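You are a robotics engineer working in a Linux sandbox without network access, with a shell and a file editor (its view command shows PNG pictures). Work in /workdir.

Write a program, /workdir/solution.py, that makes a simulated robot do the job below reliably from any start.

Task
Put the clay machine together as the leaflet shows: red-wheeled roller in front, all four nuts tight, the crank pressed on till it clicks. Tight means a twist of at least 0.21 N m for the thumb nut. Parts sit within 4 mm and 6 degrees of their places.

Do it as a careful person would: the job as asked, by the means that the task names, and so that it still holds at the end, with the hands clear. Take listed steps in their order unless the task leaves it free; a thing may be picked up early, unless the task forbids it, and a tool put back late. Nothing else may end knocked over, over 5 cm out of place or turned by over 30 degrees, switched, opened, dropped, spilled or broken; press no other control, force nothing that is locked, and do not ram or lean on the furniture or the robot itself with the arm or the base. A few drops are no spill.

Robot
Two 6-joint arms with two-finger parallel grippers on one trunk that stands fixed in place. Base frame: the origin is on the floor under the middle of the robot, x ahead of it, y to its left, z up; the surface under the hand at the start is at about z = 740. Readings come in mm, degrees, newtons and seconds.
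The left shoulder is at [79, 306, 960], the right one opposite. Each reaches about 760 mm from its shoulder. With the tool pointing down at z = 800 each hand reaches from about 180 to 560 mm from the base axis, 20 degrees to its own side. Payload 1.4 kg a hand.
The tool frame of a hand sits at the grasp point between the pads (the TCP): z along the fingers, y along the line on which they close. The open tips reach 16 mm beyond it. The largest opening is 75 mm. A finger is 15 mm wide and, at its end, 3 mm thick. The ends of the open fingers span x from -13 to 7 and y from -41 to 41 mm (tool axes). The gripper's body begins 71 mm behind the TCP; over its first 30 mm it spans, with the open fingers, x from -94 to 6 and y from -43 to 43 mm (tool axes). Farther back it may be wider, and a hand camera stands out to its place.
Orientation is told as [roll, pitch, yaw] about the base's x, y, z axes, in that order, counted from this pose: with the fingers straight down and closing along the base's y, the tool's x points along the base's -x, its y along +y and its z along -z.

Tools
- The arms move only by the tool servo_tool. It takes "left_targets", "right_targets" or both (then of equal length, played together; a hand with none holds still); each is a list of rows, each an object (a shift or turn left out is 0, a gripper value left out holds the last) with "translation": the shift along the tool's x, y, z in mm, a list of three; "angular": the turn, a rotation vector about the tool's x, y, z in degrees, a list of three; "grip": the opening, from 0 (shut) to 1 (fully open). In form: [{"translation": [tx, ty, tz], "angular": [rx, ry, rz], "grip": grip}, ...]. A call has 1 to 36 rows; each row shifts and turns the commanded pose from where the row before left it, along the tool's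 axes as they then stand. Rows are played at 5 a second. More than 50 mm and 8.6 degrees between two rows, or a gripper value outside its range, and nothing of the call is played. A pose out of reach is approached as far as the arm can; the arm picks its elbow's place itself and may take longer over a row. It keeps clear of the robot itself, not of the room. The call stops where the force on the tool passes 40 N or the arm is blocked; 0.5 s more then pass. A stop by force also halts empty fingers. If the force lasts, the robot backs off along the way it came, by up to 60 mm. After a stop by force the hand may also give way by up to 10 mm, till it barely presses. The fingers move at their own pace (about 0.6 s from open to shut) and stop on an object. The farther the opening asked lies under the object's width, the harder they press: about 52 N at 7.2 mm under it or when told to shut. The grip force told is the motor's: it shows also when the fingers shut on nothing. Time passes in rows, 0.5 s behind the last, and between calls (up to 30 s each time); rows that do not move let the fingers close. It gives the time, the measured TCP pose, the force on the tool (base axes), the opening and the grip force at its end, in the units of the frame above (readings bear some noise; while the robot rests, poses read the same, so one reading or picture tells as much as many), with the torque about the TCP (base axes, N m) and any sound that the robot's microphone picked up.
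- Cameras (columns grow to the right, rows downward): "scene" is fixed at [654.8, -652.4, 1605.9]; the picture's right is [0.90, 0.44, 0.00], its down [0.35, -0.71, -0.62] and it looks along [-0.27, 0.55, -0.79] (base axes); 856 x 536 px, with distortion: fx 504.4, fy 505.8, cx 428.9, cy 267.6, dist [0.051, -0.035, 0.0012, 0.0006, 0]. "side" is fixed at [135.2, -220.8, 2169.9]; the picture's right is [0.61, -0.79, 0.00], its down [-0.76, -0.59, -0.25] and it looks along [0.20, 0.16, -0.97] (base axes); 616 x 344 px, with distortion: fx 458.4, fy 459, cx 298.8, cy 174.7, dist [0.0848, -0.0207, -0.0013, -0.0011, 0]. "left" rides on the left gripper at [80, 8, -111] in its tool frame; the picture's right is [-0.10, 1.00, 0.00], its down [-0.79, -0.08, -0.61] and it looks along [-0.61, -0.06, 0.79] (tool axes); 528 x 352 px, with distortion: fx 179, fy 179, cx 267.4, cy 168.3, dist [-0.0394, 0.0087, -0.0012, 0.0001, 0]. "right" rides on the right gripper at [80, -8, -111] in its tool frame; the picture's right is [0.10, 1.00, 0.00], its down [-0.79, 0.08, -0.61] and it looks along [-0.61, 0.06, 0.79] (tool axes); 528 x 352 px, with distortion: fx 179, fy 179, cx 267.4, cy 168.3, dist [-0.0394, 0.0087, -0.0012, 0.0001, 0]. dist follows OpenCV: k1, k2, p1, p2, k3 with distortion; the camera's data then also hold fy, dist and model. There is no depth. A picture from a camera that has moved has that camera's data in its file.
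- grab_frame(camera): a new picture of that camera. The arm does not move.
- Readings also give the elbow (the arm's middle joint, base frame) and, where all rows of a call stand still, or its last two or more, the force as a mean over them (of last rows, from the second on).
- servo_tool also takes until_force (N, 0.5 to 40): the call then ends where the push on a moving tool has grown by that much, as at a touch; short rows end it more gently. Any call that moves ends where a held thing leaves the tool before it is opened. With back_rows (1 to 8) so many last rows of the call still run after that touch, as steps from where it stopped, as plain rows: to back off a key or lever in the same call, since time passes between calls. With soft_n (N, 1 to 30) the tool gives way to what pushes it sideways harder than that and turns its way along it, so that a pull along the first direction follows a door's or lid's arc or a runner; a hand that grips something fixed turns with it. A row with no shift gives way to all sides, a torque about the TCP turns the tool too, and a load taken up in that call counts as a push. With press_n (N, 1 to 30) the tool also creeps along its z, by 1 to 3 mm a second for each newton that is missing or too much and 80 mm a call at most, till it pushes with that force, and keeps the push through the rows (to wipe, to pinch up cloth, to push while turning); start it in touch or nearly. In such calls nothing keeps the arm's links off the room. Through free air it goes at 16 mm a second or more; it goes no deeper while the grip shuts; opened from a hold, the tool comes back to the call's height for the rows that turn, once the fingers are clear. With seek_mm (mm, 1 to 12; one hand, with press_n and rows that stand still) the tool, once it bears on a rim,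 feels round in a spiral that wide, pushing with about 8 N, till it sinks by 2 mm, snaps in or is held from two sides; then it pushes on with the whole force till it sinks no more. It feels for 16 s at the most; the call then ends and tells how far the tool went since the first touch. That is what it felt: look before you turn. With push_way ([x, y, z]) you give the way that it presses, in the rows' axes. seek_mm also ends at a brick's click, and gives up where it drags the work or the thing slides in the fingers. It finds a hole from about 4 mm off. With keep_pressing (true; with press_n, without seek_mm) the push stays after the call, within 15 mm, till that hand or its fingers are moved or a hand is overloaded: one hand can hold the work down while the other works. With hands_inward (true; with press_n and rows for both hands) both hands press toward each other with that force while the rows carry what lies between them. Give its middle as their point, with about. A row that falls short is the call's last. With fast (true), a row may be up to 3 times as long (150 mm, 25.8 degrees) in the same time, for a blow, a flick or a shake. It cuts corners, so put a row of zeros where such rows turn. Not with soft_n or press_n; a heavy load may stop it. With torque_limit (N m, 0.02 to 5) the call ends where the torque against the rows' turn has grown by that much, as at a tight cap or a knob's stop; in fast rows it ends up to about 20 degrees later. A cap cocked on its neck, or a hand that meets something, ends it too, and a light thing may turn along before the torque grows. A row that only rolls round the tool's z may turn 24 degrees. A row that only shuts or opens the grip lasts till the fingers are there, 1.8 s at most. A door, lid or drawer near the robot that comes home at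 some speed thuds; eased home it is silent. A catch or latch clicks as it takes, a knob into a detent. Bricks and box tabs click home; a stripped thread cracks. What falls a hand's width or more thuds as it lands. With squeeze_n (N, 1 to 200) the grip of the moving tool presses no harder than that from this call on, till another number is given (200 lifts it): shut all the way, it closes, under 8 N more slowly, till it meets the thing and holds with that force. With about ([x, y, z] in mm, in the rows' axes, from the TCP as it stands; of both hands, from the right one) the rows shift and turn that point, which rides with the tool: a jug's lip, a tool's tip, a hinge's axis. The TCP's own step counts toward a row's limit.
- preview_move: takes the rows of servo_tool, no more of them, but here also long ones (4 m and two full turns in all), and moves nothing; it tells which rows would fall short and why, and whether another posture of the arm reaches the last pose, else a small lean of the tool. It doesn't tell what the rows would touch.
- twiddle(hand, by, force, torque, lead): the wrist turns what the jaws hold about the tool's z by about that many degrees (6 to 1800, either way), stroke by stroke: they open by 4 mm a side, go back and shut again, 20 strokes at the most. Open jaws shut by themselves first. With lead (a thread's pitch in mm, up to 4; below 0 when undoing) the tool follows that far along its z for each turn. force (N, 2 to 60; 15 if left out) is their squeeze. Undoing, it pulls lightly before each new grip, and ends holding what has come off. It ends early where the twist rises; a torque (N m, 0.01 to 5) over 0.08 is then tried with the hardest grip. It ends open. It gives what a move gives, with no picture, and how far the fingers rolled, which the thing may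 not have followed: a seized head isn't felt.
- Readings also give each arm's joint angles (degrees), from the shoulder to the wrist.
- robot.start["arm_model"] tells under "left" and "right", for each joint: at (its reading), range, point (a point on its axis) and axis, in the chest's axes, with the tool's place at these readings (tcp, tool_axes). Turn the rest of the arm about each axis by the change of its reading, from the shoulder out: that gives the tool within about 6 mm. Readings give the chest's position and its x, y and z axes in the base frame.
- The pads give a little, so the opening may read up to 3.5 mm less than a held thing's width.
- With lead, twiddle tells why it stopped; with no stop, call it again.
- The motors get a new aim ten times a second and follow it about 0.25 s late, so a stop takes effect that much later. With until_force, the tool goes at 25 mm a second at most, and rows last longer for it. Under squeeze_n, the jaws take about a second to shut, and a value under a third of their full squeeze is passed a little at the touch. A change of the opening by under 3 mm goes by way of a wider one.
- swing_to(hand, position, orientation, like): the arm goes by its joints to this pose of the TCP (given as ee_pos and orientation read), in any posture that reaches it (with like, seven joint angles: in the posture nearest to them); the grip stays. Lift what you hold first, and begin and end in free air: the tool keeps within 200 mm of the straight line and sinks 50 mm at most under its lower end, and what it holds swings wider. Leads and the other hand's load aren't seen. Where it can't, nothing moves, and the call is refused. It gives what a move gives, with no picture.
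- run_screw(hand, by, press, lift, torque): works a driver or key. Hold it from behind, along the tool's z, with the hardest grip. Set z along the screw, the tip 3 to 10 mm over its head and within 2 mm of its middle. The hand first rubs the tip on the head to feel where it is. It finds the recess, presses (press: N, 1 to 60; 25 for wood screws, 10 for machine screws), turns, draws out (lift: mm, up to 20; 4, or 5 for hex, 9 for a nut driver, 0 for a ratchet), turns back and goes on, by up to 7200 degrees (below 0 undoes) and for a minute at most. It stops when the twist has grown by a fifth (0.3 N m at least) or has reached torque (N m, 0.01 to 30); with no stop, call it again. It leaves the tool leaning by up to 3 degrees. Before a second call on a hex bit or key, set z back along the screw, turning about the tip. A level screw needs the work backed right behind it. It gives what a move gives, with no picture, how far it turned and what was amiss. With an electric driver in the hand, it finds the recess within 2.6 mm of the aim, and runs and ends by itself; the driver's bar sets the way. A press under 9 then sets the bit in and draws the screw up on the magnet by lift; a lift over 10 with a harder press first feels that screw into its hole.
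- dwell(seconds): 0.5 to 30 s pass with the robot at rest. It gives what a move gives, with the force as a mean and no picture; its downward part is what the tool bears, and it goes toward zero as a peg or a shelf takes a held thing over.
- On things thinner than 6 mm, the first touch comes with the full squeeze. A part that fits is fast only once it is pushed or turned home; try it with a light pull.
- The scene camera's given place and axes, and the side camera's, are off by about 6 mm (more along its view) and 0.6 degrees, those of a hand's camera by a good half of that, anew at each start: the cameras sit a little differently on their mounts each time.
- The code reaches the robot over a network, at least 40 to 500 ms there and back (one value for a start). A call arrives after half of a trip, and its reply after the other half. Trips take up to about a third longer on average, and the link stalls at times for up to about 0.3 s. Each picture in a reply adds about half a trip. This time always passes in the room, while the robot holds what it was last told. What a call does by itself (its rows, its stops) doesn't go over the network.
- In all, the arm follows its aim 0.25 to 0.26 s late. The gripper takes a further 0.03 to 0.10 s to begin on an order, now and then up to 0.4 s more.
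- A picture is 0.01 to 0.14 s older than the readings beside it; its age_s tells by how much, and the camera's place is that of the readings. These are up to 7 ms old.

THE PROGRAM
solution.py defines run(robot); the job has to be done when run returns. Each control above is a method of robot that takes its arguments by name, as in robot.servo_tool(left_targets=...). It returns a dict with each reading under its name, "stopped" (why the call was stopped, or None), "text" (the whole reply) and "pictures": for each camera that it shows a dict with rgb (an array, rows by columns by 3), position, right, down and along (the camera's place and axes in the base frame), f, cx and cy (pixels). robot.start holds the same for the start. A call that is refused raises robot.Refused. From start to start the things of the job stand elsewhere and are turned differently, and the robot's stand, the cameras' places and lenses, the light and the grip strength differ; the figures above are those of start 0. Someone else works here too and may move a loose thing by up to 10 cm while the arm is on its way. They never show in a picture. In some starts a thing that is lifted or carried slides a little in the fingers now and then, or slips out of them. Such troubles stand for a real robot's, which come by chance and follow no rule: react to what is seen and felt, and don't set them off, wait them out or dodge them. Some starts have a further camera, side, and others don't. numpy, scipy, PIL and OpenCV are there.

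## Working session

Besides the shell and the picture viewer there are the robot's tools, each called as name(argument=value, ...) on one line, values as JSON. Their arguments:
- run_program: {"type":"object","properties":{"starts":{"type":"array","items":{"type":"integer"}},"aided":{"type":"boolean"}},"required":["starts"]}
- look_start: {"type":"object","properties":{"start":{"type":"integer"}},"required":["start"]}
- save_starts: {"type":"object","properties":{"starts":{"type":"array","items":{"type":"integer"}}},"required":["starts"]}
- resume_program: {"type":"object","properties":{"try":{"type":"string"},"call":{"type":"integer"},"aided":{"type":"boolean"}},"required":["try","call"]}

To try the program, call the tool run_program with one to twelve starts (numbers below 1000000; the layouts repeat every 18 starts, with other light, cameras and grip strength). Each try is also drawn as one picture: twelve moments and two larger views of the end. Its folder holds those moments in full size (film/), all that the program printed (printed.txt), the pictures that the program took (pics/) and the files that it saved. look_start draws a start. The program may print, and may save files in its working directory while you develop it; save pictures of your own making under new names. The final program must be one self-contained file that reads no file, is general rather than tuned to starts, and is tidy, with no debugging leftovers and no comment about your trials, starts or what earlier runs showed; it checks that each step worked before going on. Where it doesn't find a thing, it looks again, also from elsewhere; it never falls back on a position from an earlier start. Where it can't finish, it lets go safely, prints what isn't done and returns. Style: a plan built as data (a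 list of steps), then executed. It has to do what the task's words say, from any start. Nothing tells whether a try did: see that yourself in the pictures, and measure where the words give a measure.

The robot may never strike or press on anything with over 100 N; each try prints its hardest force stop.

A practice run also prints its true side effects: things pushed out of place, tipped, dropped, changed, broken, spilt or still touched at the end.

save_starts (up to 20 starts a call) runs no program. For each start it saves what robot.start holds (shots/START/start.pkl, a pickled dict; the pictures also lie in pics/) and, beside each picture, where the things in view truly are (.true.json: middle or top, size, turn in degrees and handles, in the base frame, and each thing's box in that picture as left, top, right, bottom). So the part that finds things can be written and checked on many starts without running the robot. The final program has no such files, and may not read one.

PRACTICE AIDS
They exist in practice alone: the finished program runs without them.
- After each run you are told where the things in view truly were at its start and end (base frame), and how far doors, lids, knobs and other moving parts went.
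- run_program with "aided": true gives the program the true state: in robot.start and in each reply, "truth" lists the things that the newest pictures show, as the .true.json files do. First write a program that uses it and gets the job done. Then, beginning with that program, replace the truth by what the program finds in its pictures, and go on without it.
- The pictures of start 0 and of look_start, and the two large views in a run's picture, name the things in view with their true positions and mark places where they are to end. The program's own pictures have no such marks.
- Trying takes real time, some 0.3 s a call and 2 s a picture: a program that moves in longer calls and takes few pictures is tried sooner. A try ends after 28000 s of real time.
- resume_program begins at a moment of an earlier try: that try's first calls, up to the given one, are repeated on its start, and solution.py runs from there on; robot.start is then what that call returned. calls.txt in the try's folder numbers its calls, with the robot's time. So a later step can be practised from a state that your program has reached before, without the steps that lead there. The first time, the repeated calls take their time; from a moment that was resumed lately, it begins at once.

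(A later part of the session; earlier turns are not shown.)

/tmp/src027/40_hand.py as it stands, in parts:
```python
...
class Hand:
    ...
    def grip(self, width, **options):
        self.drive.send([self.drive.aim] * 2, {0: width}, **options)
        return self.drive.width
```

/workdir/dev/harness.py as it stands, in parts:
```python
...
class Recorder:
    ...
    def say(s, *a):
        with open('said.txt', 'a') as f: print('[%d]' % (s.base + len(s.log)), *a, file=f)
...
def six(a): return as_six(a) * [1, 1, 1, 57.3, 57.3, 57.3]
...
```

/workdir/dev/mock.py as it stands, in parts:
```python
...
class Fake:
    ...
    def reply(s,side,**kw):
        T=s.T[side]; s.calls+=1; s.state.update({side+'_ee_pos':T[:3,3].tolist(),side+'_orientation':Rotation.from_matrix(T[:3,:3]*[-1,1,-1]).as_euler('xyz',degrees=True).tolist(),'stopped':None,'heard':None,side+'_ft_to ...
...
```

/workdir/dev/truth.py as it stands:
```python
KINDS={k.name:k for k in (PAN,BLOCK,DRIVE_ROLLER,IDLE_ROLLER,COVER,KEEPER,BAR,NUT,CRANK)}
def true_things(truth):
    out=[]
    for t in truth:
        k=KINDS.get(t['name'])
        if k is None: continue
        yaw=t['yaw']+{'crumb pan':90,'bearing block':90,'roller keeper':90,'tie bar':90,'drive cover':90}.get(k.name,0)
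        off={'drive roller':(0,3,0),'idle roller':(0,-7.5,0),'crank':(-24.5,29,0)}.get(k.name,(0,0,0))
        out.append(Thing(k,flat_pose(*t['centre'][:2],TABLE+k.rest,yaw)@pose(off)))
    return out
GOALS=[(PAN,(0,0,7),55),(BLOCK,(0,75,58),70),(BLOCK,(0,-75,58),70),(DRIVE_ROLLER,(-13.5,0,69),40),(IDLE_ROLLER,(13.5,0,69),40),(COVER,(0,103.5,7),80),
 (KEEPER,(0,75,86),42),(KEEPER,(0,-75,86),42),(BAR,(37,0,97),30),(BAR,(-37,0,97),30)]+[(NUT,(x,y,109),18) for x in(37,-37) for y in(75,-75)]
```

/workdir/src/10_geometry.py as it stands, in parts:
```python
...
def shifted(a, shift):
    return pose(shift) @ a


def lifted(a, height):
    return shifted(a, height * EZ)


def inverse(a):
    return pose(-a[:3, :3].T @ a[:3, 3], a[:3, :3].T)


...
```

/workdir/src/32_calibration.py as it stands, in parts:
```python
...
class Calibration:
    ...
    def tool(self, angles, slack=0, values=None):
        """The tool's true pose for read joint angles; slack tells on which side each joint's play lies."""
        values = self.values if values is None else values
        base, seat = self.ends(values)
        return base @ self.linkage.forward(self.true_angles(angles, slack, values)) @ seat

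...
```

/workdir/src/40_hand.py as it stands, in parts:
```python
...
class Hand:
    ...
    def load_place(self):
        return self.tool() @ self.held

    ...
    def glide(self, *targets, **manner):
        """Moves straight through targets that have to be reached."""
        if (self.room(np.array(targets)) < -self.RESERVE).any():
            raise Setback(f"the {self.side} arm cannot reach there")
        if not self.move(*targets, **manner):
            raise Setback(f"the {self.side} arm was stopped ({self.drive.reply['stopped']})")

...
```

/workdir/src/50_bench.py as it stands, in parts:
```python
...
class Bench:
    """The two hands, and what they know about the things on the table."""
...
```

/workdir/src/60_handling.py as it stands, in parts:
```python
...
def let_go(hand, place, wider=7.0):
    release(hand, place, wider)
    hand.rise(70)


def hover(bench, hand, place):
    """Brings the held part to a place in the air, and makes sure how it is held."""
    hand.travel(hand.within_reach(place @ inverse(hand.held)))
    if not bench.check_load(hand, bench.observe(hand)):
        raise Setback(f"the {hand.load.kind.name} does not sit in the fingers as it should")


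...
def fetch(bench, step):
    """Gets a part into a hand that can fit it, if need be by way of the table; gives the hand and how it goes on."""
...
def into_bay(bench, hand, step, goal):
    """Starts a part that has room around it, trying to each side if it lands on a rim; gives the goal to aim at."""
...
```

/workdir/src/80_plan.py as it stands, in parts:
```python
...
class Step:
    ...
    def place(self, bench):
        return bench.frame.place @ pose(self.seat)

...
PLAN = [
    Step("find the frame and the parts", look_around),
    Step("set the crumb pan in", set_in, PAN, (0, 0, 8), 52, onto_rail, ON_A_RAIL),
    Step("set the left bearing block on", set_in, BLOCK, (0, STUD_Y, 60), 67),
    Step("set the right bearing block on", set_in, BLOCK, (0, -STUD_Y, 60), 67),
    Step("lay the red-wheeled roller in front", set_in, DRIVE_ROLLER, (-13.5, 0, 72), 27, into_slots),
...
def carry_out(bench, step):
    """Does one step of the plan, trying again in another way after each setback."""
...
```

```bash
cd /workdir; cat src/45_grasps.py src/65_nuts.py src/70_crank.py; cat /tmp/t6.py; cat dev/harness.py
```

```text
# ---------------------------------------------------------------- choosing how to take a part

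PITCHES = np.arange(-15, 61, 7.5)
IMPOSSIBLE = 40.0
WIDE = 30    # the closing jaws do not square up a part that is wider than this


@dataclass(eq=False)
class Grip:
    """One way to hold a part: the tool's pose in the part's axes, and the hold and pitch that give it."""

    tool: np.ndarray
    spot: np.ndarray
    azimuth: float
    pitch: float
    width: float
    skew: float

    def askew(self, skew, roll):
        """The tool's pose when turned about the hold by skew and tilted across the jaws by roll."""
        about = pose(self.spot + 5 * EZ, turn(EZ, self.azimuth))
        raised = 0.35 * self.width * abs(np.sin(np.radians(roll)))
        return lifted(about @ pose(rotation=turn(EZ, skew) @ turn(EX, roll)) @ inverse(about) @ self.tool, raised)

    def resembles(self, other):
        return (self.azimuth, self.width) == (other.azimuth, other.width) and abs(self.pitch - other.pitch) < 10


@cache
def grips_of(holds):
    grips = []
    for (spot, azimuth, width, skew), pitch in product(holds, PITCHES):
        tool = tool_pose((0, 0, 0), azimuth, pitch)
        drop = -carry(tool, np.vstack(finger_sections(0, 1)))[:, 2].min()
        tool[:3, 3] = spot + drop * EZ - 0.15 * min(pitch, 45) * turn(EZ, azimuth)[:, 0]
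        grips.append(Grip(tool, np.array(spot, float), azimuth, pitch, width, skew))
    return grips


def clearance(points, things):
    return min([30.0, *(thing.gap(points) for thing in things)])


def crowding(gap, wanted):
    return np.inf if gap < 0.2 * wanted else max(0.0, 1 - gap / wanted) ** 2 * 3


def hidden_share(eye, thing, others):
    """How much of a part other things hide from a camera."""
    points, hidden = carry(thing.place, thing.kind.paint[1]), False
    for other in others:
        tall = other.place[2, 3] + other.kind.shape.high[2] > TABLE + 50
        if tall and other.distance(thing.place) < 200 or other.kind is SHOULDERS:
            back = inverse(other.place)
            hidden = hidden | other.kind.shape.hides(carry(back, eye), carry(back, points), 12 if other.kind is SHOULDERS else 2)
    return np.mean(hidden)


def cheapest(costs, extra, most=40):
    """The lowest sum of a known cost and one that is dear to find out, and its index (None if all are impossible)."""
    best, choice = IMPOSSIBLE, None
    for index in np.argsort(costs)[:most]:
        if costs[index] >= best:
            break
        total = costs[index] + extra(index)
        if total < best:
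            best, choice = total, index
    return best, choice


@dataclass(eq=False)
class Way:
    """A tool pose for taking or setting down a part, with the part's place and what speaks against it."""

    cost: float = np.inf
    tool: np.ndarray = None
    place: np.ndarray = None
    opening: float = 75.0


def way_to_take(hand, thing, grip, others, near=None):
    """The best way to take a lying part with a grip; it keeps close to the pose near, if one is given."""
    kind = thing.kind
    tilts = list(product(span(grip.skew, 9), span(4 if grip.width > WIDE else 8 if kind is COVER or kind.tips else 16, 4)))
    places = np.array([thing.place @ flat_pose(0, 0, 0, angle) for angle in kind.turns])
    tools = (places[:, None] @ np.array([grip.askew(*tilt) for tilt in tilts])).reshape(-1, 4, 4)
    skews, rolls = np.tile(tilts, (len(places), 1)).T
    costs = hand.strain(tools) + (skews / 22) ** 2 + (rolls / 9) ** 2
    costs += 0 if near is None else np.minimum(angle_between(near, tools) / 20, 3)
    needed = grip.width / np.cos(np.radians(skews)) + 24 * abs(np.tan(np.radians(skews)))
    openings = np.minimum(needed + kind.opening, 75).round()

    def crowded(index):
        points = carry(tools[index], gripper_points(openings[index]))
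        body = points[np.linalg.norm(points - tools[index, :3, 3], axis=1) > 60]
        cost = crowding(min(clearance(points, others), thing.gap(body), body[:, 2].min() - TABLE), 12)
        if cost < IMPOSSIBLE:
            swung = carry(tools[index] @ inverse(grip.askew(0, rolls[index])), kind.shape.points[::5])
            cost += 4 * (skews[index] != 0 and clearance(swung, others) < 2)
            cost += 1.5 * hidden_share((lifted(tools[index], 50) @ inverse(hand.mount))[:3, 3], thing, others)
        return cost

    cost, index = cheapest(costs, crowded)
    return Way() if index is None else Way(cost, tools[index], places[index // len(tilts)], openings[index])


def way_to_set(hand, kind, grip, goal, others, rise):
    """The best way to bring a part straight down to its goal from rise mm above it."""
    rolls = span(kind.lean, 2)
    places = np.array([goal @ flat_pose(0, 0, 0, angle) for angle in kind.turns])
    tools = (places[:, None] @ np.array([grip.askew(0, roll) for roll in rolls])).reshape(-1, 4, 4)
    costs = np.maximum(hand.strain(tools), hand.strain(lifted(tools, rise))) + np.tile(rolls / 7, len(places)) ** 2

    def crowded(index):
        points = carry(tools[index], gripper_points(round(grip.width + 6)))
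        body = points[points[:, 2] > tools[index, 2, 3] + 12]
        return crowding(min(clearance(body, others), body[:, 2].min() - TABLE), 14 if kind is PAN else 8)

    cost, index = cheapest(costs, crowded)
    return Way() if index is None else Way(cost, tools[index], places[index // len(rolls)])


@dataclass(eq=False)
class Trip:
    """One trip of a part in one hand; spot is a free place on the table, if it does not go to the machine."""

    cost: float
    hand: Hand = None
    thing: Thing = None
    grip: Grip = None
    spot: np.ndarray = None


def failures(bench, hand, grip):
    """How often the present step has gone wrong with this hand and much the same grip."""
    return sum(trip.hand is hand and trip.grip.resembles(grip) for trip in bench.failed_trips)


def free_spots(thing, others, ground):
    """Level places for a part, within the ground that is known to be table and well clear of other things."""
    low, high = ground.min_bound, ground.max_bound
    height, spots = TABLE + (WHEEL_RADIUS if thing.kind in ROLLERS else thing.kind.rest), []
    for x, y, yaw in lattice(np.arange(low[0], high[0], 30), np.arange(low[1], high[1], 30), np.arange(0, 360, 30)):
        place = flat_pose(x, y, height, yaw)
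        outline = carry(place, thing.kind.shape.points[::6])
        if (outline[:, :2] @ ground.equations[:, :2].T + ground.equations[:, 2]).max() < 0:
            if clearance(outline, others) > 22:
                spots.append(place)
    return np.array(spots).reshape(-1, 4, 4)


def way_to_tip(hand, thing, grip, spots, others):
    """The best way to set a fallen part down at one of the spots, turned past its balance."""
    kind, gripper = thing.kind, gripper_points(round(grip.width + 9))
    tipped = [pose((0, 0, -(kind.shape.points @ tip[2]).min() - kind.rest), tip) for tip in kind.tips]
    body = gripper[gripper[:, 2] < -40]
    clear = [tip for tip in tipped if (carry(tip @ grip.tool, body)[:, 2] + kind.rest > np.where(body[:, 0] > 60, 15, 4)).all()]
    if not clear or len(spots) == 0 or kind.shape.gap(carry(grip.tool, gripper)) < 2.8:
        return Way()
    places = np.concatenate([spots @ tip for tip in clear])
    tools = places @ grip.tool
    handy = ((np.linalg.norm((places[:, :3, 3] - hand.linkage.points[0])[:, :2], axis=1) - 400) / 90) ** 2
    costs = np.maximum(hand.strain(tools), hand.strain(tools @ pose((0, 0, -35)))) + handy

    def crowded(index):
        return crowding(clearance(carry(tools[index], np.vstack([gripper, WRIST])), others), 20)

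    cost, index = cheapest(costs + np.linalg.norm(places[:, :3, 3] - thing.place[:3, 3], axis=1) / 400, crowded, 200)
    return Way() if index is None else Way(cost, tools[index], places[index])


def plan_trip(bench, thing, holds, setting):
    """The first trip of the best way to the machine: straight there, or by a stop on the table.

    setting(hand, grip) gives the cost of fitting the part with that grip.
    """
    options, others = list(product(bench.hands, grips_of(holds))), bench.others(thing)
    habit = np.array([((grip.pitch - 20) / 30) ** 2 + np.hypot(*grip.spot[:2]) / 50 + 0.3 * failures(bench, hand, grip) ** 2
                      for hand, grip in options])
    taking = habit + [way_to_take(hand, thing, grip, others).cost for hand, grip in options]
    proper = grips_of(holds)[:len(grips_of(thing.kind.holds))]
    fitting = habit + [setting(hand, grip) + 2 * (max(grip.pitch - 40, 0) / 8) ** 2 if grip in proper else np.inf
                       for hand, grip in options]
    best = np.argmin(taking + fitting)
    direct = Trip(taking[best] + fitting[best], options[best][0], thing, options[best][1])
    spots = free_spots(thing, others, bench.ground) if taking.min() + fitting.min() + 3 < direct.cost else []
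    if len(spots) == 0:
        return direct
    there = np.array([hand.strain(spots @ grip.tool) for hand, grip in options])
    first, second = there + taking[:, None], there + fitting[:, None]

    def crowded(index):
        laid = Thing(thing.kind, spots[index])
        (hand, grip), taker = options[first[:, index].argmin()], options[second[:, index].argmin()]
        points = carry(laid.place @ grip.tool, gripper_points(round(grip.width + 16)))
        return crowding(clearance(points, others), 15) + way_to_take(taker[0], laid, taker[1], others).cost

    distances = np.linalg.norm(spots[:, :2, 3] - thing.place[:2, 3], axis=1)
    cost, index = cheapest(first.min(0) + second.min(0) + distances / 400 + 3, crowded, 120)
    if index is None or cost >= direct.cost:
        return direct
    hand, grip = options[first[:, index].argmin()]
    return Trip(cost, hand, thing, grip, spots[index])
# ---------------------------------------------------------------- the nuts

THREAD_PITCH, THREAD_LENGTH = 1.25, 7.5
TIGHT, AIMED_TWIST = 0.21, 0.33
LIFT = 18    # how high the open fingers go back over the nut


def start_nut(bench, step):
    """Sets a nut on its stud, where the thread begins."""
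    hand, way = fetch(bench, step)
    nut = hand.load
    hover(bench, hand, lifted(way.place, step.entry + 20))
    with hand.way_out(lifted(way.tool, step.entry + 12)):
        lower(hand, lifted(onto_studs(bench, hand, step, way.place), THREAD_LENGTH), 4)
    let_go(hand, lifted(step.place(bench), THREAD_LENGTH), 16)
    if not sits(bench.inspect(hand, nut, []), 6):
        bench.lose(nut, bench.observe(hand))
        raise Setback("the nut is not on its stud")
    nut.fitted = True


def around(seat, azimuths, heights, grip):
    """The poses of a hand that holds a nut at these azimuths and heights over its seat."""
    azimuths, heights = np.broadcast_arrays(azimuths, heights)
    return np.array([seat @ flat_pose(0, 0, height, azimuth) for azimuth, height in zip(azimuths, heights)]) @ grip.tool


def best_stroke(bench, nut, seat):
    """The hand and grip that turn a nut best, and the azimuths at which a stroke begins and ends."""
    azimuths, points, strokes = np.arange(175, -180, -5), gripper_points(46), []
    for hand, grip in product(bench.hands, grips_of(NUT.holds)):
        tools = around(seat, azimuths, 0, grip)
        fine = np.maximum(hand.strain(tools), hand.strain(lifted(tools, LIFT))) < 1.3
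        for index in np.flatnonzero(fine):
            fine[index] = clearance(carry(tools[index], points[points[:, 2] < -10]), bench.others(nut)) > 5
        for first, beyond in np.flatnonzero(np.diff(np.r_[0, fine, 0])).reshape(-1, 2):
            middle, half = azimuths[first:beyond].mean(), min(2.5 * (beyond - first - 1), 85)
            stretch = max(20 - hand.room(tools[first:beyond])[:, 2].min(), 0)
            worth = 2 * half - 2 * max(grip.pitch - 22, 0) - max(15 - grip.pitch, 0) - 5 * stretch
            if half >= 10:
                strokes.append((worth - 25 * failures(bench, hand, grip), hand, grip, middle + half, middle - half))
    if not strokes:
        raise Setback("no hand can turn the nut")
    return max(strokes, key=lambda stroke: stroke[0])[1:]


def arc(start, end):
    """Azimuths, row by row, of a turn that begins and ends gently."""
    steps = np.r_[0.4, np.ones(int(abs(end - start) / 7.4)), 0.6, 0.25]
    return start + (end - start) * np.cumsum(steps) / steps.sum()


def tighten(bench, step):
    """Turns a nut down its stud stroke by stroke, until grip after grip meets more twist than is asked for."""
    seat = step.place(bench)
    nut = min((thing for thing in bench.things if thing.kind is NUT), key=lambda thing: thing.distance(seat))
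    hand, grip, first, last = best_stroke(bench, nut, seat)
    drive, bench.trip = hand.drive, Trip(0, hand, nut, grip)
    bench.robot.tag = "tighten"  # dev
    bench.make_way(hand)
    hand.travel(hand.within_reach(around(seat, [first], 45, grip)[0]), opening=46)
    bench.observe(hand)
    hand.glide(around(seat, [first], THREAD_LENGTH + 10, grip)[0], pace=6)

    def azimuth():
        return yaw_of(inverse(seat) @ hand.tool() @ inverse(grip.tool))

    drift, free_running, resisted, misses = np.zeros(3), [0.0], [], 0
    for _ in range(int(2 * 360 * THREAD_LENGTH / THREAD_PITCH / (first - last)) + 8):
        height, back = nut.place[2, 3] - seat[2, 3], arc(azimuth(), first)
        heights = height + LIFT * np.r_[np.minimum(np.arange(1, len(back) + 1) / 3, 1), 1 - eased(5)]
        drive.follow(hand.curve(shifted(around(seat, np.r_[back, [first] * 5], heights, grip), -drift)), free=False)
        miss = (hand.tool() - around(seat, [first], height, grip)[0])[:3, 3]
        drift += 0.35 * np.clip(miss - EZ, -6, 6)
        bench.robot.note(miss=miss)  # dev
        misses = misses + 1 if np.linalg.norm(miss - EZ) > 5 else 0
        if 0 < misses < 6:
            continue
        if misses or not grip.width - 4 < hand.jaws(0) < grip.width + 3:
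            break
        aims, _ = drive.leading(hand.curve(around(seat, arc(first, last), height - 3, grip)), drive.angles)
        stopped = not drive.send([*aims, aims[-1]], torque_limit=AIMED_TWIST)
        stroke, reading = first - azimuth(), drive.torque[2]
        twist = np.median(free_running) - reading
        nut.place = lifted(seat, max(height - THREAD_PITCH * stroke / 360, 0))
        bench.robot.note(stroke=(stroke, height, twist, drive.reply["stopped"]))  # dev
        drive.relax({1: 46}, anyway=True)
        if not stopped and twist < TIGHT:
            free_running.append(reading)
        resisted = [*resisted, twist] if stopped or twist > 1.25 * TIGHT else []
        plainly = stopped and stroke < 30 and height < 0.8 and max(resisted) > 2 * TIGHT
        if sum(met > 1.25 * TIGHT for met in resisted) >= (2 if plainly else 4):
            hand.rise(70)
            nut.place = seat
            bench.robot.say("   tight", height, twist)  # dev
            return
    hand.jaws(46)
    hand.rise(70)
    raise Setback("the nut does not come tight")
# ---------------------------------------------------------------- the crank

def way_to_press(hand, grip, seat, others, reach):
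    """The best way to bring the crank to its seat from reach mm outside; it may stand at any angle on its shaft."""
    angles = np.arange(-30, 91, 7.5)
    places = np.array([seat @ pose(rotation=turn(EY, angle * np.sign(grip.spot[0]))) for angle in angles])
    tools = places @ grip.tool
    outside = shifted(tools, -reach * seat[:3, 1])
    costs = np.maximum(hand.strain(tools), hand.strain(outside)) + (90 - angles) / 200

    def crowded(index):
        points = carry(tools[index], gripper_points(round(grip.width + 8)))
        return crowding(min(clearance(points, others), points[:, 2].min() - TABLE), 8)

    cost, index = cheapest(costs, crowded)
    return Way() if index is None else Way(cost, tools[index], places[index])


def press_on(bench, step):
    """Starts the crank on the shaft and presses it home, harder and harder until it clicks."""
    hand, way = fetch(bench, step)
    crank, drive, out = hand.load, hand.drive, -bench.frame.place[:3, 1]
    hover(bench, hand, shifted(way.place, (step.entry + 18) * out))
    drive.heard = ""

    def clicked():
        return "click" in drive.heard or "snap" in drive.heard

    def push(force):
        """Pushes along the shaft with so many newtons, or pulls; gives how far the crank then is from its seat."""
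        lead = drive.leading([home], hand.calibration.angles(shifted(hand.tool(), 10 * np.sign(force) * out)))[0][0]
        drive.anchor()
        drive.send(np.linspace(drive.aim, lead + drive.yielding(home, -force * out), 5)[[1, 2, 3, 4, 4]])
        bench.robot.say("   press", force, six(inverse(way.place) @ hand.load_place()), drive.width, drive.heard, drive.reply["stopped"])  # dev
        return (hand.load_place() - way.place)[:3, 3] @ out

    with hand.way_out(shifted(way.tool, (step.entry + 18) * out)):
        mouth = find_way_in(bench, hand, shifted(way.place, step.entry * out), np.c_[EX, EZ, -EY])
        home = hand.calibration.angles(shifted(mouth, -step.entry * out) @ inverse(hand.held))
        for force in range(1, 30, 4):
            if not clicked() and push(force) < -9 and not clicked():
                raise Setback("the crank has missed the shaft")
        if not clicked() and push(-6) > 2.5:
            raise Setback("the crank does not click on")
    let_go(hand, step.place(bench) @ pose(rotation=turn(EY, 90)), 10)
    crank.kind, crank.fitted = CRANK, True


def crank_angle(bench, hand, crank):
    """Degrees by which the crank is seen to hang off the vertical; None if it is not seen."""
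    view = bench.observe(hand)
    guess, screens = inverse(view.camera) @ crank.place, bench.screens(hand, view, crank)
    fit = max((fit_shape(view, CRANK.shape, guess @ pose(rotation=turn(EY, angle)), spread([0.7, 2, 0.7], [0.5, 4, 0.5]), screens)
               for angle in span(12, 4)), key=lambda fit: fit.support)
    bench.robot.say("   hang", "%.2f" % fit.score, fit.count, six(inverse(guess) @ fit.place))  # dev
    return np.degrees(rotvec((inverse(guess) @ fit.place)[:3, :3])[1]) if fit.score > 0.38 and fit.count > 80 else None


def hang_crank(bench, step):
    """Friction may stop the crank short of hanging straight down; then the fingers close in on its handle."""
    crank, handle = next(thing for thing in bench.things if thing.kind is CRANK), Thing(HANDLE, step.place(bench))
    ways = {(hand, grip): way_to_take(hand, handle, grip, bench.others())
            for hand, grip in product(bench.hands, grips_of(HANDLE.holds))}
    hand, grip = min(ways, key=lambda choice: ways[choice].cost + ((choice[1].pitch - 20) / 30) ** 2 + failures(bench, *choice))
    way, bench.trip = ways[hand, grip], Trip(0, hand, handle, grip)
    bench.robot.tag = "hang"  # dev
    bench.robot.say(step.name, hand.side, way.cost, grip.azimuth, grip.pitch)  # dev
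    if way.tool is None:
        return print("The crank's handle is out of reach; it hangs as it has swung.")
    bench.make_way(hand)
    hand.travel(hand.within_reach(lifted(way.tool, 60)), opening=way.opening)
    for _ in range(2):
        angle = crank_angle(bench, hand, crank)
        if angle is not None and abs(angle) < 2.5:
            break
        come_down(hand, way, 1.5)
        hand.jaws(grip.width + 1)
        hand.jaws(way.opening)
        hand.rise(60)
        if angle is None:
            break
exec(open('/workdir/dev/lg.py').read())
d,st,L=load('033_start407')
for r in L[150:]:
    k=[(t['centre'],t['yaw'],t['tilt']) for t in r.get('truth',[]) if t['name']=='roller keeper' and t['centre'][0]<600]
    s=''
    if 'touch' in r: s='touch %s %s %.1f'%(r['touch'][0].round(1),r['touch'][1].round(1),r['touch'][2])
    if 'seat' in r: s='seat %s'%(r['seat'][1]*[1,1,1,57,57,57]).round(1)
    if 'load' in r: s='load %.2f %d %s %s %s'%(r['load'][1],r['load'][2],(r['load'][4]*[1,1,1,57,57,57]).round(1),r['load'][5],np.round(r['load'][6]))
    if 'seen' in r: s='seen %.2f %s'%(r['part'][1],(r['seen']*[1,1,1,57,57,57]).round(1))
    if 'miss' in r: s='miss %s'%r['miss'].round(1)
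    if r['call']!='swing_to': print(r['n'],r['call'][:5],r.get('left_width'),k,s,r.get('stopped') or '')

# ---- dev harness
import pickle, time, traceback, io, base64, zlib
_G = globals()
class _P(pickle.Pickler):
    def persistent_id(s, o):
        if isinstance(o, Recorder): return ('robot',)
        if isinstance(o, Kind): return ('name', next((k for k, v in _G.items() if v is o), None) or FALLEN.index(o))
        if isinstance(o, type) and _G.get(o.__name__) is o and o.__module__ == Kind.__module__: return ('name', o.__name__)
class Recorder:
    def __init__(s, robot):
        s.robot, s.start, s.Refused, s.log, s.tag, s.base = robot, robot.start, robot.Refused, [], '', 0
    def __getattr__(s, name):
        if name.startswith('__'): raise AttributeError(name)
        def call(**kw):
            rep = getattr(s.robot, name)(**kw)
            s.log.append(dict(rep, call=name, args=kw, tag=s.tag, n=s.base + len(s.log) + 1))
            return rep
        return call
    def note(s, **kw):
        if s.log: s.log[-1].update(kw)
    def say(s, *a):
        with open('said.txt', 'a') as f: print('[%d]' % (s.base + len(s.log)), *a, file=f)
    def save(s): pickle.dump((s.start, s.log), open('log.pkl', 'wb'))
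    def checkpoint(s, name, state):
        f = io.BytesIO(); n = s.base + len(s.log); _P(f).dump((n, state)); open('ck_%s.pkl' % name, 'wb').write(f.getvalue()); s.say('checkpoint', name, 'call', n)
    def restore(s, data=None):
        class U(pickle.Unpickler):
            def persistent_load(u, p): return s if p[0] == 'robot' else FALLEN[p[1]] if isinstance(p[1], int) else _G[p[1]]
        s.base, state = U(io.BytesIO(data or zlib.decompress(base64.b64decode(CHECKPOINT)))).load(); return state
np.set_printoptions(precision=2, suppress=True, linewidth=200)
def six(a): return as_six(a) * [1, 1, 1, 57.3, 57.3, 57.3]
if 'run' in _G:
    _run = run
    def run(robot):
        rec = Recorder(robot)
        try: _run(rec)
        finally: rec.save()
```

```bash
cd /workdir; ls runs | tail -30; ls runs/033_start404 runs/033_start404/pics | head -150; cat runs/033_start404/said.txt | cut -c1-160 | head -60
```

```text
031_start306
031_start307
031_start309
031_start310
031_start311
031_start312
031_start313
031_start315
031_start316
031_start317
031_start319
031_start320
032_start0
032_start11
032_start13
032_start15
032_start2
032_start5
033_start396
033_start397
033_start398
033_start400
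033_start404
033_start407
033_start408
033_start409
033_start410
033_start411
033_start412
033_start413
runs/033_start404:
calls.txt
ck_0.pkl
ck_1.pkl
ck_10.pkl
ck_11.pkl
ck_12.pkl
ck_13.pkl
ck_14.pkl
ck_15.pkl
ck_16.pkl
ck_17.pkl
ck_18.pkl
ck_19.pkl
ck_2.pkl
ck_20.pkl
ck_21.pkl
ck_3.pkl
ck_4.pkl
ck_5.pkl
ck_6.pkl
ck_7.pkl
ck_8.pkl
ck_9.pkl
ck_end.pkl
film.png
printed.txt
said.txt
solution.py
[0] checkpoint 0 call 0
[64] checkpoint 1 call 64
[64] set the crumb pan in crumb pan right cost 0.8 az -90 pitch 30.0 [0. 0. 8.] None
[76] SETBACK set the crumb pan in the right arm was stopped (stopped in row 9 (right hand): the held thing left the tool; the commanded pose is now the measured
[86] set the crumb pan in crumb pan right cost 0.6 az 90 pitch 30.0 [0. 0. 8.] None
[108] checkpoint 2 call 108
[108] set the left bearing block on bearing block right cost 0.5 az 180 pitch 30.0 [0. 0. 4.] None
[129] checkpoint 3 call 129
[129] set the right bearing block on bearing block right cost 3.3 az 0 pitch 37.5 [0. 0. 4.] None
[153] checkpoint 4 call 153
[153] lay the red-wheeled roller in front drive roller right cost 0.8 az 90 pitch 22.5 [ 0.  0. -8.] None
[172] checkpoint 5 call 172
[172] lay the blue-wheeled roller behind it idle roller right cost 1.4 az 90 pitch 30.0 [ 0.  0. -7.] None
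[190] checkpoint 6 call 190
[190] set the drive cover on drive cover left cost 4.6 az 180 pitch 22.5 [ 0.   2.  89.5] [426.33 101.7  740.     0.     0.    90.01]
[209] set the drive cover on drive cover right cost 1.9 az 0 pitch 37.5 [ 0.   2.  89.5] None
[235] checkpoint 7 call 235
[235] set the left roller keeper on roller keeper right cost 1.7 az 0 pitch 30.0 [0. 0. 0.] None
[255] checkpoint 8 call 255
[255] set the right roller keeper on roller keeper left cost 5.2 az 180 pitch 45.0 [0. 0. 0.] [ 456.33   71.7   752.     -0.     -0.   -120.01]
[268] SETBACK set the right roller keeper on the roller keeper has slipped out of the fingers
[280]    examine roller keeper 136.5; roller keeper upside down 8.9; roller keeper on its side -6.5; roller keeper on its side -7.0;
[280] set the right roller keeper on roller keeper left cost 4.2 az 0 pitch 37.5 [0. 0. 0.] [ 456.33   71.7   752.     -0.     -0.   -120.01]
[298] set the right roller keeper on roller keeper right cost 0.0 az 0 pitch 22.5 [0. 0. 0.] None
[321] checkpoint 9 call 321
[321] set the rear tie bar on tie bar right cost 3.5 az -90 pitch 37.5 [0.  0.  1.5] None
[342] checkpoint 10 call 342
[342] set the front tie bar on tie bar right cost 0.1 az -90 pitch 22.5 [0.  0.  1.5] None
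[362] checkpoint 11 call 362
[362] start the rear left nut thumb nut right cost 0.7 az 0 pitch 37.5 [0. 0. 3.] None
[378] checkpoint 12 call 378
[522]    tight 0.0 0.62
[522] checkpoint 13 call 522
[522] start the front left nut thumb nut left cost 0.7 az 0 pitch 37.5 [0. 0. 3.] None
[552] checkpoint 14 call 552
[668]    tight 0.001541560105579265 0.45999999999999996
[668] checkpoint 15 call 668
[668] start the rear right nut thumb nut right cost 1.9 az 0 pitch 37.5 [0. 0. 3.] None
[686] checkpoint 16 call 686
[799]    tight 0.0 0.66
[799] checkpoint 17 call 799
[799] start the front right nut thumb nut right cost 2.5 az 0 pitch 45.0 [0. 0. 3.] None
[816] checkpoint 18 call 816
[893]    tight 0.0 0.65
[893] checkpoint 19 call 893
[893] press the crank on crank right cost 2.0 az 0 pitch 22.5 [ 25. -23.  -6.] None
[909]    press 1 [ 0.07  3.59 -0.57 -0.14 -0.16  0.31] 5.0  None
[910]    press 5 [ 0.33  6.57 -0.36  0.33 -0.06  0.4 ] 5.0 snap None
[913] checkpoint 20 call 913
[913] let the crank hang straight down right 1.5366282637179056 90 30.0
[916]    hang 0.42 143 [-0.16  3.38  0.34 -0.11 -0.45  0.02]
[916] checkpoint 21 call 916
[922]    over thumb nut 0.00 0 [-0.  0.  0.  0.  0.  0.]
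[922]    over thumb nut 0.69 51 [ 0.02  0.1   0.04 -0.61 -0.54 -0.  ]
[922]    over thumb nut 0.72 75 [-0.14  0.36  0.6   0.23 -0.52 -0.  ]
[922]    over tie bar 0.68 178 [-0.85  0.59  0.22 -0.09  2.72  0.6 ]
[922]    over drive cover 0.00 0 [-0.  0.  0.  0.  0.  0.]
[922]    over tie bar 0.82 126 [ 0.09 -0.01 -0.31  0.08  1.68 -0.05]
[922]    over bearing block 0.00 0 [ 0. -0.  0.  0.  0.  0.]
[922]    over drive roller 0.78 42 [ 0.34  0.19  0.46 -0.07 -0.    0.35]ls: cannot access 'runs/033_start404/pics': No such file or directory
```

```bash
cd /workdir; cat dev/lg.py dev/mk.sh dev/ed.py dev/final.py; cat dev/tch.py
```

```text
exec(open('/workdir/dev/env.py').read()); exec(open('/workdir/dev/truth.py').read()); exec(open('/workdir/dev/harness.py').read())
def load(n=None):
    d='/workdir/runs/%s'%n if os.path.isdir('/workdir/runs/%s'%n) else sorted(glob.glob('/workdir/runs/%s*'%(n or '')))[-1]; st,L=pickle.load(open(d+'/log.pkl','rb')); return d,st,L
def brief(L,a=0,b=None):
    for r in L[a:b]:
        if r['call']=='grab_frame': print(r['n'],r['tag'],'pic',r['args']['camera'],np.round(r.get('frame',0),2),r.get('part',(0,0,0))[:3],r.get('load',(0,0,0))[:3]); continue
        h='left' if 'left_targets' in r['args'] or r['args'].get('hand')=='left' else 'right'
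        print(r['n'],r['tag'],h[0],len(r['args'].get(h+'_targets',[])),'t%.1f'%r['time_s'],r[h+'_ee_pos'],np.array(r[h+'_joint angles'])[JOINTS],r[h+'_width'],r[h+'_contact_force'],r['stopped'] or '')
def view_of(r):
    v=View(next(iter(r['pictures'].values())))
    if 'camera' in r: v.camera=r['camera']
    return v
def show(L,idx,F,extra=(),box=None,k=3,cols=2,out='v/a.png',size=None,gain=1.2):
    ims=[]
    for i in idx:
        r=next(x for x in L if x['n']==i); v=view_of(r); items=[]
        if 'load' in r: items.append((KINDS[r['load'][0]].shape,r['mount']@r['load'][3]))
        if 'part' in r: items.append((KINDS[r['part'][0]].shape,inverse(v.camera)@r['part'][3]))
        if F is not None: items.append((FRAME.shape,inverse(v.camera)@F))
        items+=[(s,inverse(v.camera)@T) for s,T in extra]
        ims.append(overlay(v,items,box=box,k=k,size=size,gain=gain))
    sheet(ims,cols,out)
class Rb: start=None; Refused=None
def bench_of(d):
    f=sorted(glob.glob(d+'/ck_*.pkl'),key=os.path.getmtime)[-1]; return Recorder(Rb).restore(open(f,'rb').read())[0]
def true_frame(st,L):
    """true frame pose from fitted blocks / truth list"""
    for r in L[::-1]:
        B=[t for t in r.get('truth',[]) if t['name']=='bearing block' and abs(t['centre'][2]-814)<1]
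        if len(B)==2:
            a,b=sorted([np.array(t['centre']) for t in B],key=lambda c:c[1]); v=b-a
            return flat_pose(*((a+b)/2)[:2],TABLE,np.degrees(np.arctan2(v[1],v[0]))-90)
def centre(k): return (k.shape.low+k.shape.high)/2
#!/bin/bash
# [CK=path/ck_x.pkl] mk.sh [extra files]: dev build
cd /workdir; (for f in src/*.py; do cat $f; echo; echo; done; cat dev/truth.py "$@" dev/harness.py
[ -n "$CK" ] && python -c "import base64,zlib;print('CHECKPOINT=%r'%base64.b64encode(zlib.compress(open('$CK','rb').read())))") > solution.py; python -c "import ast;ast.parse(open('solution.py').read())"
def edit(p,*pairs):
    p='/workdir/'+p; s=open(p).read()
    for a,b in pairs:
        if isinstance(a,tuple):
            i=s.index(a[0]); a=s[i:s.index(a[1],i) if a[1] else None]
        assert s.count(a)==1,(p,a,s.count(a)); s=s.replace(a,b)
    open(p,'w').write(s)
# builds the tidy program: python dev/final.py [OUT]
import ast,glob,re,sys,collections
parts=[''.join(l for l in open(f) if not l.rstrip().endswith('# dev')).strip('\n') for f in sorted(glob.glob('/workdir/src/*.py'))]
text='\n\n\n'.join(parts)+'\n'
tree=ast.parse(text)
used=collections.Counter(re.findall(r'[A-Za-z_]\w*',text))
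names=set()
for n in ast.walk(tree):
    if isinstance(n,(ast.FunctionDef,ast.ClassDef)): names.add(n.name)
    if isinstance(n,ast.alias): names.add(n.asname or n.name)
    if isinstance(n,ast.Name) and isinstance(n.ctx,ast.Store): names.add(n.id)
    if isinstance(n,ast.Attribute) and isinstance(n.ctx,ast.Store): names.add(n.attr)
print('once only:',[n for n in names if used[n]<2])
for fn in ast.walk(tree):
    if isinstance(fn,ast.FunctionDef):
        st={n.id for n in ast.walk(fn) if isinstance(n,ast.Name) and isinstance(n.ctx,ast.Store)}|{a.arg for a in fn.args.args}
        ld={n.id for n in ast.walk(fn) if isinstance(n,ast.Name) and isinstance(n.ctx,ast.Load)}
        if st-ld-{'_','self','step','bench'}: print('unused in',fn.name,st-ld-{'_'})
print('dev words:',re.findall(r'.*\b(?:note|say|tag|checkpoint|six\(|truth|pickle|open\()\b.*',re.sub(r'as_six|def nudge.*|six\[','',text)))
print(len(text.splitlines()),'lines; longest',max(map(len,text.splitlines())),'; over 125:',sum(len(l)>125 for l in text.splitlines()))
open(sys.argv[1] if len(sys.argv)>1 else '/workdir/solution.py','w').write(text)
# python dev/tch.py RUN A B
exec(open('/workdir/dev/lg.py').read())
d,st,L=load(sys.argv[1]); F=true_frame(st,L); b=bench_of(d); out=[]
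for r in L[int(sys.argv[2]):int(sys.argv[3])]:
    if 'touch' in r: out.append('(%s)%.1f'%(' '.join('%.1f'%x for x in r['touch'][1]),r['touch'][2]))
    if 'load' in r:
        k=KINDS[r['load'][0]]; P=inverse(b.frame.place)@r['camera']@r['mount']@r['load'][3]; c=carry(P,centre(k))
        t=[t for t in r.get('truth',[]) if t['name']==k.name]; t=min(t,key=lambda t:np.linalg.norm(carry(inverse(F),t['centre'])-c)) if t else None
        out.append('\n %d %.2f/%d fr %.2f err %s yaw %.1f true %s tilt %s;'%(r['n'],r['load'][1],r['load'][2],r['frame'][0],t and (c-carry(inverse(F),t['centre'])).round(1),yaw_of(P),t and t['yaw'],t and t['tilt']))
print(*out)
```

```bash
cd /workdir; cat > dev/e9.py <<'E'
def run(robot):
    bench = Bench(robot)
    carry_out(bench, PLAN[0])
    step = PLAN[6]
    def probe(bench, step):
        hand, way = fetch(bench, step)
        goal = way.tool @ inverse(hand.grip.tool)
        hover(bench, hand, lifted(goal, step.entry + 20))
        goal = into_bay(bench, hand, step, goal)
        F = bench.frame.place[:3, :3]
        for x, y in [(0, y) for y in (-1, 6, 4, 3, 2, 1, 0, -1, -2, -3, -4)] + [(x, -1.5) for x in (0, 1, 2, 3, 4, 5, 0, -1, -2, -3, -4, -5, 0)]:
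            aim = shifted(goal, F @ (x, y, 0)) @ inverse(hand.held)
            hand.glide(lifted(hand.tool(), 10), lifted(aim, 14), lifted(aim, -4), pace=4, free=False)
            t = [(t['centre'], t['yaw'], t['tilt']) for t in hand.drive.reply.get('truth', []) if t['name'] == 'drive cover']
            robot.say('peck', x, y, six(inverse(bench.frame.place) @ hand.load_place()), t, hand.drive.reply[hand.side + '_contact_force'])
        let_go(hand, goal)
    carry_out(bench, replace(step, action=probe))
E
dev/mk.sh dev/e9.py
```

```text
(no output)
```

run_program(starts=[397,16], aided=true)

```text
start 397: the program ran to its end; ended at 239 s after 79 calls; force stops 0; side effects: none; picture: runs/034_start397/film.png
truly, at the start (base frame, mm): crumb pan middle [364.0, -328.0, 750.0], turned 112.0 degrees; bearing block middle [689.0, 193.0, 754.0], turned -169.0 degrees; roller keeper middle [490.0, 79.0, 752.0], turned 174.0 degrees; tie bar middle [496.0, -351.0, 746.0], turned 66.0 degrees; bearing block middle [534.0, 264.0, 754.0], turned 111.0 degrees; roller keeper middle [655.0, 60.0, 752.0], turned -89.0 degrees; tie bar middle [641.0, -265.0, 746.0], turned 24.0 degrees; drive roller middle [368.0, -111.0, 760.0], turned -14.0 degrees; idle roller middle [429.0, -115.0, 760.0], turned -14.0 degrees; drive cover middle [429.0, 224.0, 791.0], turned -138.0 degrees; crank middle [664.0, -400.0, 750.0], turned 12.0 degrees; thumb nut middle [345.0, 132.0, 748.0], turned -99.0 degrees; thumb nut middle [442.0, 61.0, 748.0], turned -84.0 degrees; thumb nut middle [566.0, 190.0, 748.0], turned -116.0 degrees; thumb nut middle [555.0, 107.0, 748.0], turned -100.0 degrees; roller rest middle [399.0, -115.0, 747.0], turned -104.0 degrees
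truly, at the end (base frame, mm): crumb pan middle [364.0, -328.0, 750.0], turned 112.0 degrees; bearing block middle [689.0, 193.0, 754.0], turned -169.0 degrees; roller keeper middle [490.0, 79.0, 752.0], turned 174.0 degrees; tie bar middle [496.0, -351.0, 746.0], turned 66.0 degrees; bearing block middle [534.0, 264.0, 754.0], turned 111.0 degrees; roller keeper middle [655.0, 60.0, 752.0], turned -89.0 degrees; tie bar middle [641.0, -265.0, 746.0], turned 24.0 degrees; drive roller middle [368.0, -111.0, 760.0], turned -14.0 degrees; idle roller middle [429.0, -115.0, 760.0], turned -14.0 degrees; drive cover middle [561.0, -9.0, 803.0], turned -89.0 degrees; crank middle [664.0, -400.0, 750.0], turned 12.0 degrees; thumb nut middle [345.0, 132.0, 748.0], turned -99.0 degrees; thumb nut middle [442.0, 61.0, 748.0], turned -84.0 degrees; thumb nut middle [566.0, 190.0, 748.0], turned -116.0 degrees; thumb nut middle [555.0, 107.0, 748.0], turned -100.0 degrees; roller rest middle [399.0, -115.0, 747.0], turned -104.0 degrees

start 16: the program ran to its end; ended at 237 s after 80 calls; force stops 0; side effects: none; picture: runs/034_start16/film.png
truly, at the start (base frame, mm): crumb pan middle [295.0, -232.0, 750.0], turned -85.0 degrees; bearing block middle [508.0, 368.0, 754.0], turned 144.0 degrees; roller keeper middle [622.0, 191.0, 752.0], turned -20.0 degrees; tie bar middle [412.0, -242.0, 746.0], turned 106.0 degrees; bearing block middle [421.0, 257.0, 754.0], turned -111.0 degrees; roller keeper middle [688.0, 333.0, 752.0], turned -1.0 degrees; tie bar middle [500.0, -272.0, 746.0], turned 81.0 degrees; drive roller middle [296.0, -41.0, 760.0], turned -13.0 degrees; idle roller middle [357.0, -44.0, 760.0], turned -13.0 degrees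; drive cover middle [393.0, 382.0, 791.0], turned 53.0 degrees; crank middle [578.0, -194.0, 750.0], turned -8.0 degrees; thumb nut middle [387.0, 187.0, 748.0], turned -62.0 degrees; thumb nut middle [357.0, 115.0, 748.0], turned 4.0 degrees; thumb nut middle [504.0, 228.0, 748.0], turned 23.0 degrees; thumb nut middle [559.0, 152.0, 748.0], turned -59.0 degrees; roller rest middle [327.0, -44.0, 747.0], turned -103.0 degrees
truly, at the end (base frame, mm): crumb pan middle [295.0, -232.0, 750.0], turned -85.0 degrees; bearing block middle [508.0, 368.0, 754.0], turned 144.0 degrees; roller keeper middle [622.0, 191.0, 752.0], turned -20.0 degrees; tie bar middle [412.0, -242.0, 746.0], turned 106.0 degrees; bearing block middle [421.0, 257.0, 754.0], turned -111.0 degrees; roller keeper middle [688.0, 333.0, 752.0], turned -1.0 degrees; tie bar middle [500.0, -272.0, 746.0], turned 81.0 degrees; drive roller middle [296.0, -41.0, 760.0], turned -13.0 degrees; idle roller middle [357.0, -44.0, 760.0], turned -13.0 degrees; drive cover middle [510.0, 91.0, 799.0], turned -90.0 degrees; crank middle [578.0, -194.0, 750.0], turned -8.0 degrees; thumb nut middle [387.0, 187.0, 748.0], turned -62.0 degrees; thumb nut middle [357.0, 115.0, 748.0], turned 4.0 degrees; thumb nut middle [504.0, 228.0, 748.0], turned 23.0 degrees; thumb nut middle [559.0, 152.0, 748.0], turned -59.0 degrees; roller rest middle [327.0, -44.0, 747.0], turned -103.0 degrees
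```

```bash
cd /workdir; cat runs/034*/said.txt | cut -c1-200
```

```text
[38] set the drive cover on drive cover left cost 0.8 az -90 pitch 37.5 [ 0.   2.  89.5] None
[54] peck 0 -1 [  0.67 101.32   7.27  -0.02  -0.25   0.04] [([510.0, 92.0, 800.0], -90.0, 0)] [4.1, -0.7, 1.7]
[55] peck 0 6 [  1.81 106.33  14.13  -0.5   -0.62  -0.05] [([512.0, 99.0, 807.0], -90.0, 1)] [-0.4, 0.5, 1.9]
[56] peck 0 4 [  2.1  106.96  14.05   0.14  -0.56   0.47] [([511.0, 97.0, 807.0], -90.0, 1)] [-0.4, 0.6, 2.8]
[57] peck 0 3 [  2.6  105.76  14.45   0.03  -0.83   0.14] [([512.0, 97.0, 807.0], -90.0, 1)] [6.9, -1.1, 3.1]
[58] peck 0 2 [  2.23 105.16  14.34  -0.13  -0.76   0.49] [([512.0, 97.0, 807.0], -90.0, 1)] [3.0, 0.8, 3.2]
[59] peck 0 1 [  0.68 103.1    7.31  -0.03  -0.52  -0.08] [([510.0, 93.0, 800.0], -91.0, 1)] [-0.3, 0.0, -0.1]
[60] peck 0 0 [  0.95 101.64   7.31  -0.13  -0.6    0.08] [([510.0, 93.0, 800.0], -90.0, 1)] [-3.8, 0.3, -1.3]
[61] peck 0 -1 [  0.8  101.14   7.23  -0.13  -0.54   0.02] [([510.0, 93.0, 800.0], -90.0, 1)] [0.0, 0.6, 0.5]
[62] peck 0 -2 [  0.71 101.27   7.21  -0.14  -0.53   0.11] [([510.0, 93.0, 800.0], -90.0, 1)] [2.4, 0.6, 1.5]
[63] peck 0 -3 [ 0.71 99.26  7.69 -0.04 -0.6   0.3 ] [([510.0, 90.0, 800.0], -90.0, 1)] [-5.3, 1.3, -1.5]
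[64] peck 0 -4 [ 0.77 98.67  7.44 -0.04 -0.53  0.19] [([510.0, 90.0, 800.0], -90.0, 1)] [-3.9, 0.9, -0.9]
[65] peck 0 -1.5 [ 0.38 99.52  7.59 -0.14 -0.8  -0.05] [([510.0, 91.0, 800.0], -90.0, 1)] [-0.2, 0.5, -0.1]
[66] peck 1 -1.5 [ 0.73 99.57  7.5  -0.09 -0.62  0.02] [([510.0, 91.0, 800.0], -90.0, 1)] [-3.3, 1.5, -0.6]
[67] peck 2 -1.5 [ 0.36 99.32  7.19 -0.   -0.27 -0.05] [([510.0, 91.0, 800.0], -90.0, 0)] [1.8, -0.1, 0.5]
[68] peck 3 -1.5 [ 3.08 98.54 13.25 -0.15 -0.56 -0.02] [([513.0, 91.0, 806.0], -90.0, 1)] [2.8, 0.4, 4.2]
[69] peck 4 -1.5 [ 4.41 98.39 12.96 -0.21 -0.91 -0.02] [([514.0, 91.0, 806.0], -90.0, 1)] [-4.4, 1.6, 1.1]
[70] peck 5 -1.5 [ 4.53 98.23 13.31 -0.22 -0.73 -0.01] [([514.0, 91.0, 806.0], -90.0, 1)] [3.3, 0.5, 3.2]
[71] peck 0 -1.5 [-0.31 99.46  7.17 -0.13 -0.5  -0.02] [([510.0, 92.0, 800.0], -90.0, 1)] [1.9, 0.8, 1.5]
[72] peck -1 -1.5 [-0.31 99.31  7.37 -0.21 -0.76 -0.03] [([510.0, 92.0, 800.0], -90.0, 1)] [-0.2, 1.2, 0.0]
[73] peck -2 -1.5 [-1.24 99.52  7.36 -0.15 -0.54 -0.02] [([509.0, 92.0, 800.0], -90.0, 1)] [0.2, 0.0, 0.4]
[74] peck -3 -1.5 [-1.12 99.43  7.5  -0.29 -1.03  0.01] [([508.0, 92.0, 800.0], -90.0, 1)] [-3.3, 1.6, -0.4]
[75] peck -4 -1.5 [-1.23 99.37  7.5  -0.29 -1.02 -0.05] [([508.0, 92.0, 800.0], -90.0, 1)] [0.4, 2.2, -0.3]
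[76] peck -5 -1.5 [-3.18 99.82 14.29 -0.24 -0.87  0.09] [([506.0, 92.0, 807.0], -90.0, 1)] [3.7, -0.1, 4.3]
[77] peck 0 -1.5 [ 0.95 98.9   7.47 -0.23 -0.82  0.03] [([510.0, 91.0, 800.0], -90.0, 1)] [0.1, 1.0, 0.9]
[38] set the drive cover on drive cover left cost 3.0 az 0 pitch 37.5 [ 0.   2.  89.5] None
[53] peck 0 -1 [  1.35 101.31   7.74  -0.07   0.03   0.04] [([559.0, -9.0, 802.0], -90.0, 0)] [-4.2, 2.7, -1.4]
[54] peck 0 6 [  2.01 104.11   5.66  -0.34  -0.15  -0.69] [([560.0, -6.0, 800.0], -90.0, 0)] [1.0, -1.3, 2.0]
[55] peck 0 4 [  3.3  106.99  11.9    0.24  -0.51   0.41] [([561.0, -3.0, 806.0], -89.0, 0)] [0.9, -0.8, 3.5]
[56] peck 0 3 [  3.44 103.51   6.04  -0.24  -0.39  -0.1 ] [([561.0, -7.0, 800.0], -90.0, 0)] [2.9, -2.2, 1.2]
[57] peck 0 2 [  3.19 103.62   6.57  -0.22  -0.36   0.19] [([561.0, -6.0, 800.0], -90.0, 0)] [-1.8, 0.4, -0.3]
[58] peck 0 1 [  2.42 103.32   6.21  -0.25  -0.21   0.09] [([560.0, -6.0, 800.0], -90.0, 0)] [-0.5, 0.9, -0.5]
[59] peck 0 0 [  3.23 103.47   5.63  -0.03  -0.33   0.11] [([561.0, -6.0, 800.0], -90.0, 0)] [-1.4, 0.9, 0.0]
[60] peck 0 -1 [  3.13 100.9    5.99  -0.12  -0.07   0.12] [([561.0, -9.0, 800.0], -90.0, 1)] [3.4, -3.9, 1.7]
[61] peck 0 -2 [  3.74 101.37   5.44   0.09  -0.47   0.09] [([561.0, -10.0, 800.0], -90.0, 0)] [-0.6, 0.0, 1.6]
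[62] peck 0 -3 [  2.36 100.98   5.97   0.12  -0.07   0.11] [([560.0, -9.0, 800.0], -90.0, 1)] [-3.6, 3.8, 0.3]
[63] peck 0 -4 [ 1.79 99.84  5.88  0.15 -0.03  0.23] [([560.0, -9.0, 800.0], -90.0, 1)] [-3.4, 3.7, 0.1]
[64] peck 0 -1.5 [  3.18 100.32   5.55   0.14  -0.25  -0.26] [([561.0, -10.0, 800.0], -90.0, 0)] [-3.1, 2.4, 1.1]
[65] peck 1 -1.5 [  3.38 100.71   5.65  -0.    -0.23   0.19] [([561.0, -9.0, 800.0], -90.0, 0)] [2.7, -2.4, 2.5]
[66] peck 2 -1.5 [  2.51 101.05   5.89   0.19   0.01  -0.54] [([560.0, -9.0, 800.0], -91.0, 1)] [-1.5, 0.6, 0.8]
[67] peck 3 -1.5 [  3.53 101.41   6.02   0.42   0.17  -0.22] [([561.0, -9.0, 800.0], -90.0, 1)] [-0.3, -0.5, 2.4]
[68] peck 4 -1.5 [  3.56 100.67   6.33   0.07   0.4   -0.14] [([562.0, -9.0, 800.0], -90.0, 1)] [2.8, -1.9, 0.9]
[69] peck 5 -1.5 [ 14.32 100.04  11.48   0.04  -1.39   0.45] [([572.0, -9.0, 806.0], -89.0, 1)] [0.0, 0.0, 1.5]
[70] peck 0 -1.5 [  3.57 101.56   5.29   0.13  -0.04   0.24] [([561.0, -9.0, 800.0], -90.0, 1)] [-3.4, 2.5, 1.4]
[71] peck -1 -1.5 [  3.96 101.28   5.95   0.2   -0.3    0.08] [([561.0, -10.0, 800.0], -90.0, 1)] [-1.5, 0.7, 1.1]
[72] peck -2 -1.5 [  4.91 100.49   8.33  -0.14  -0.61   0.23] [([561.0, -10.0, 803.0], -90.0, 2)] [0.6, -1.1, 1.0]
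[73] peck -3 -1.5 [ 3.19 99.87 10.04 -0.12 -0.38  0.09] [([559.0, -10.0, 805.0], -90.0, 3)] [-2.4, 0.6, 2.0]
[74] peck -4 -1.5 [  1.73 103.42   8.77   0.63  -0.41   0.39] [([555.0, -8.0, 804.0], -90.0, 5)] [0.3, -0.1, 3.5]
[75] peck -5 -1.5 [ -1.47 101.39   8.92   0.26   0.01   0.21] [([552.0, -10.0, 804.0], -90.0, 5)] [1.6, -0.9, 2.9]
[76] peck 0 -1.5 [ 3.56 99.9   8.94  0.26 -0.   -0.17] [([558.0, -9.0, 804.0], -91.0, 5)] [0.2, 0.1, 2.3]
```

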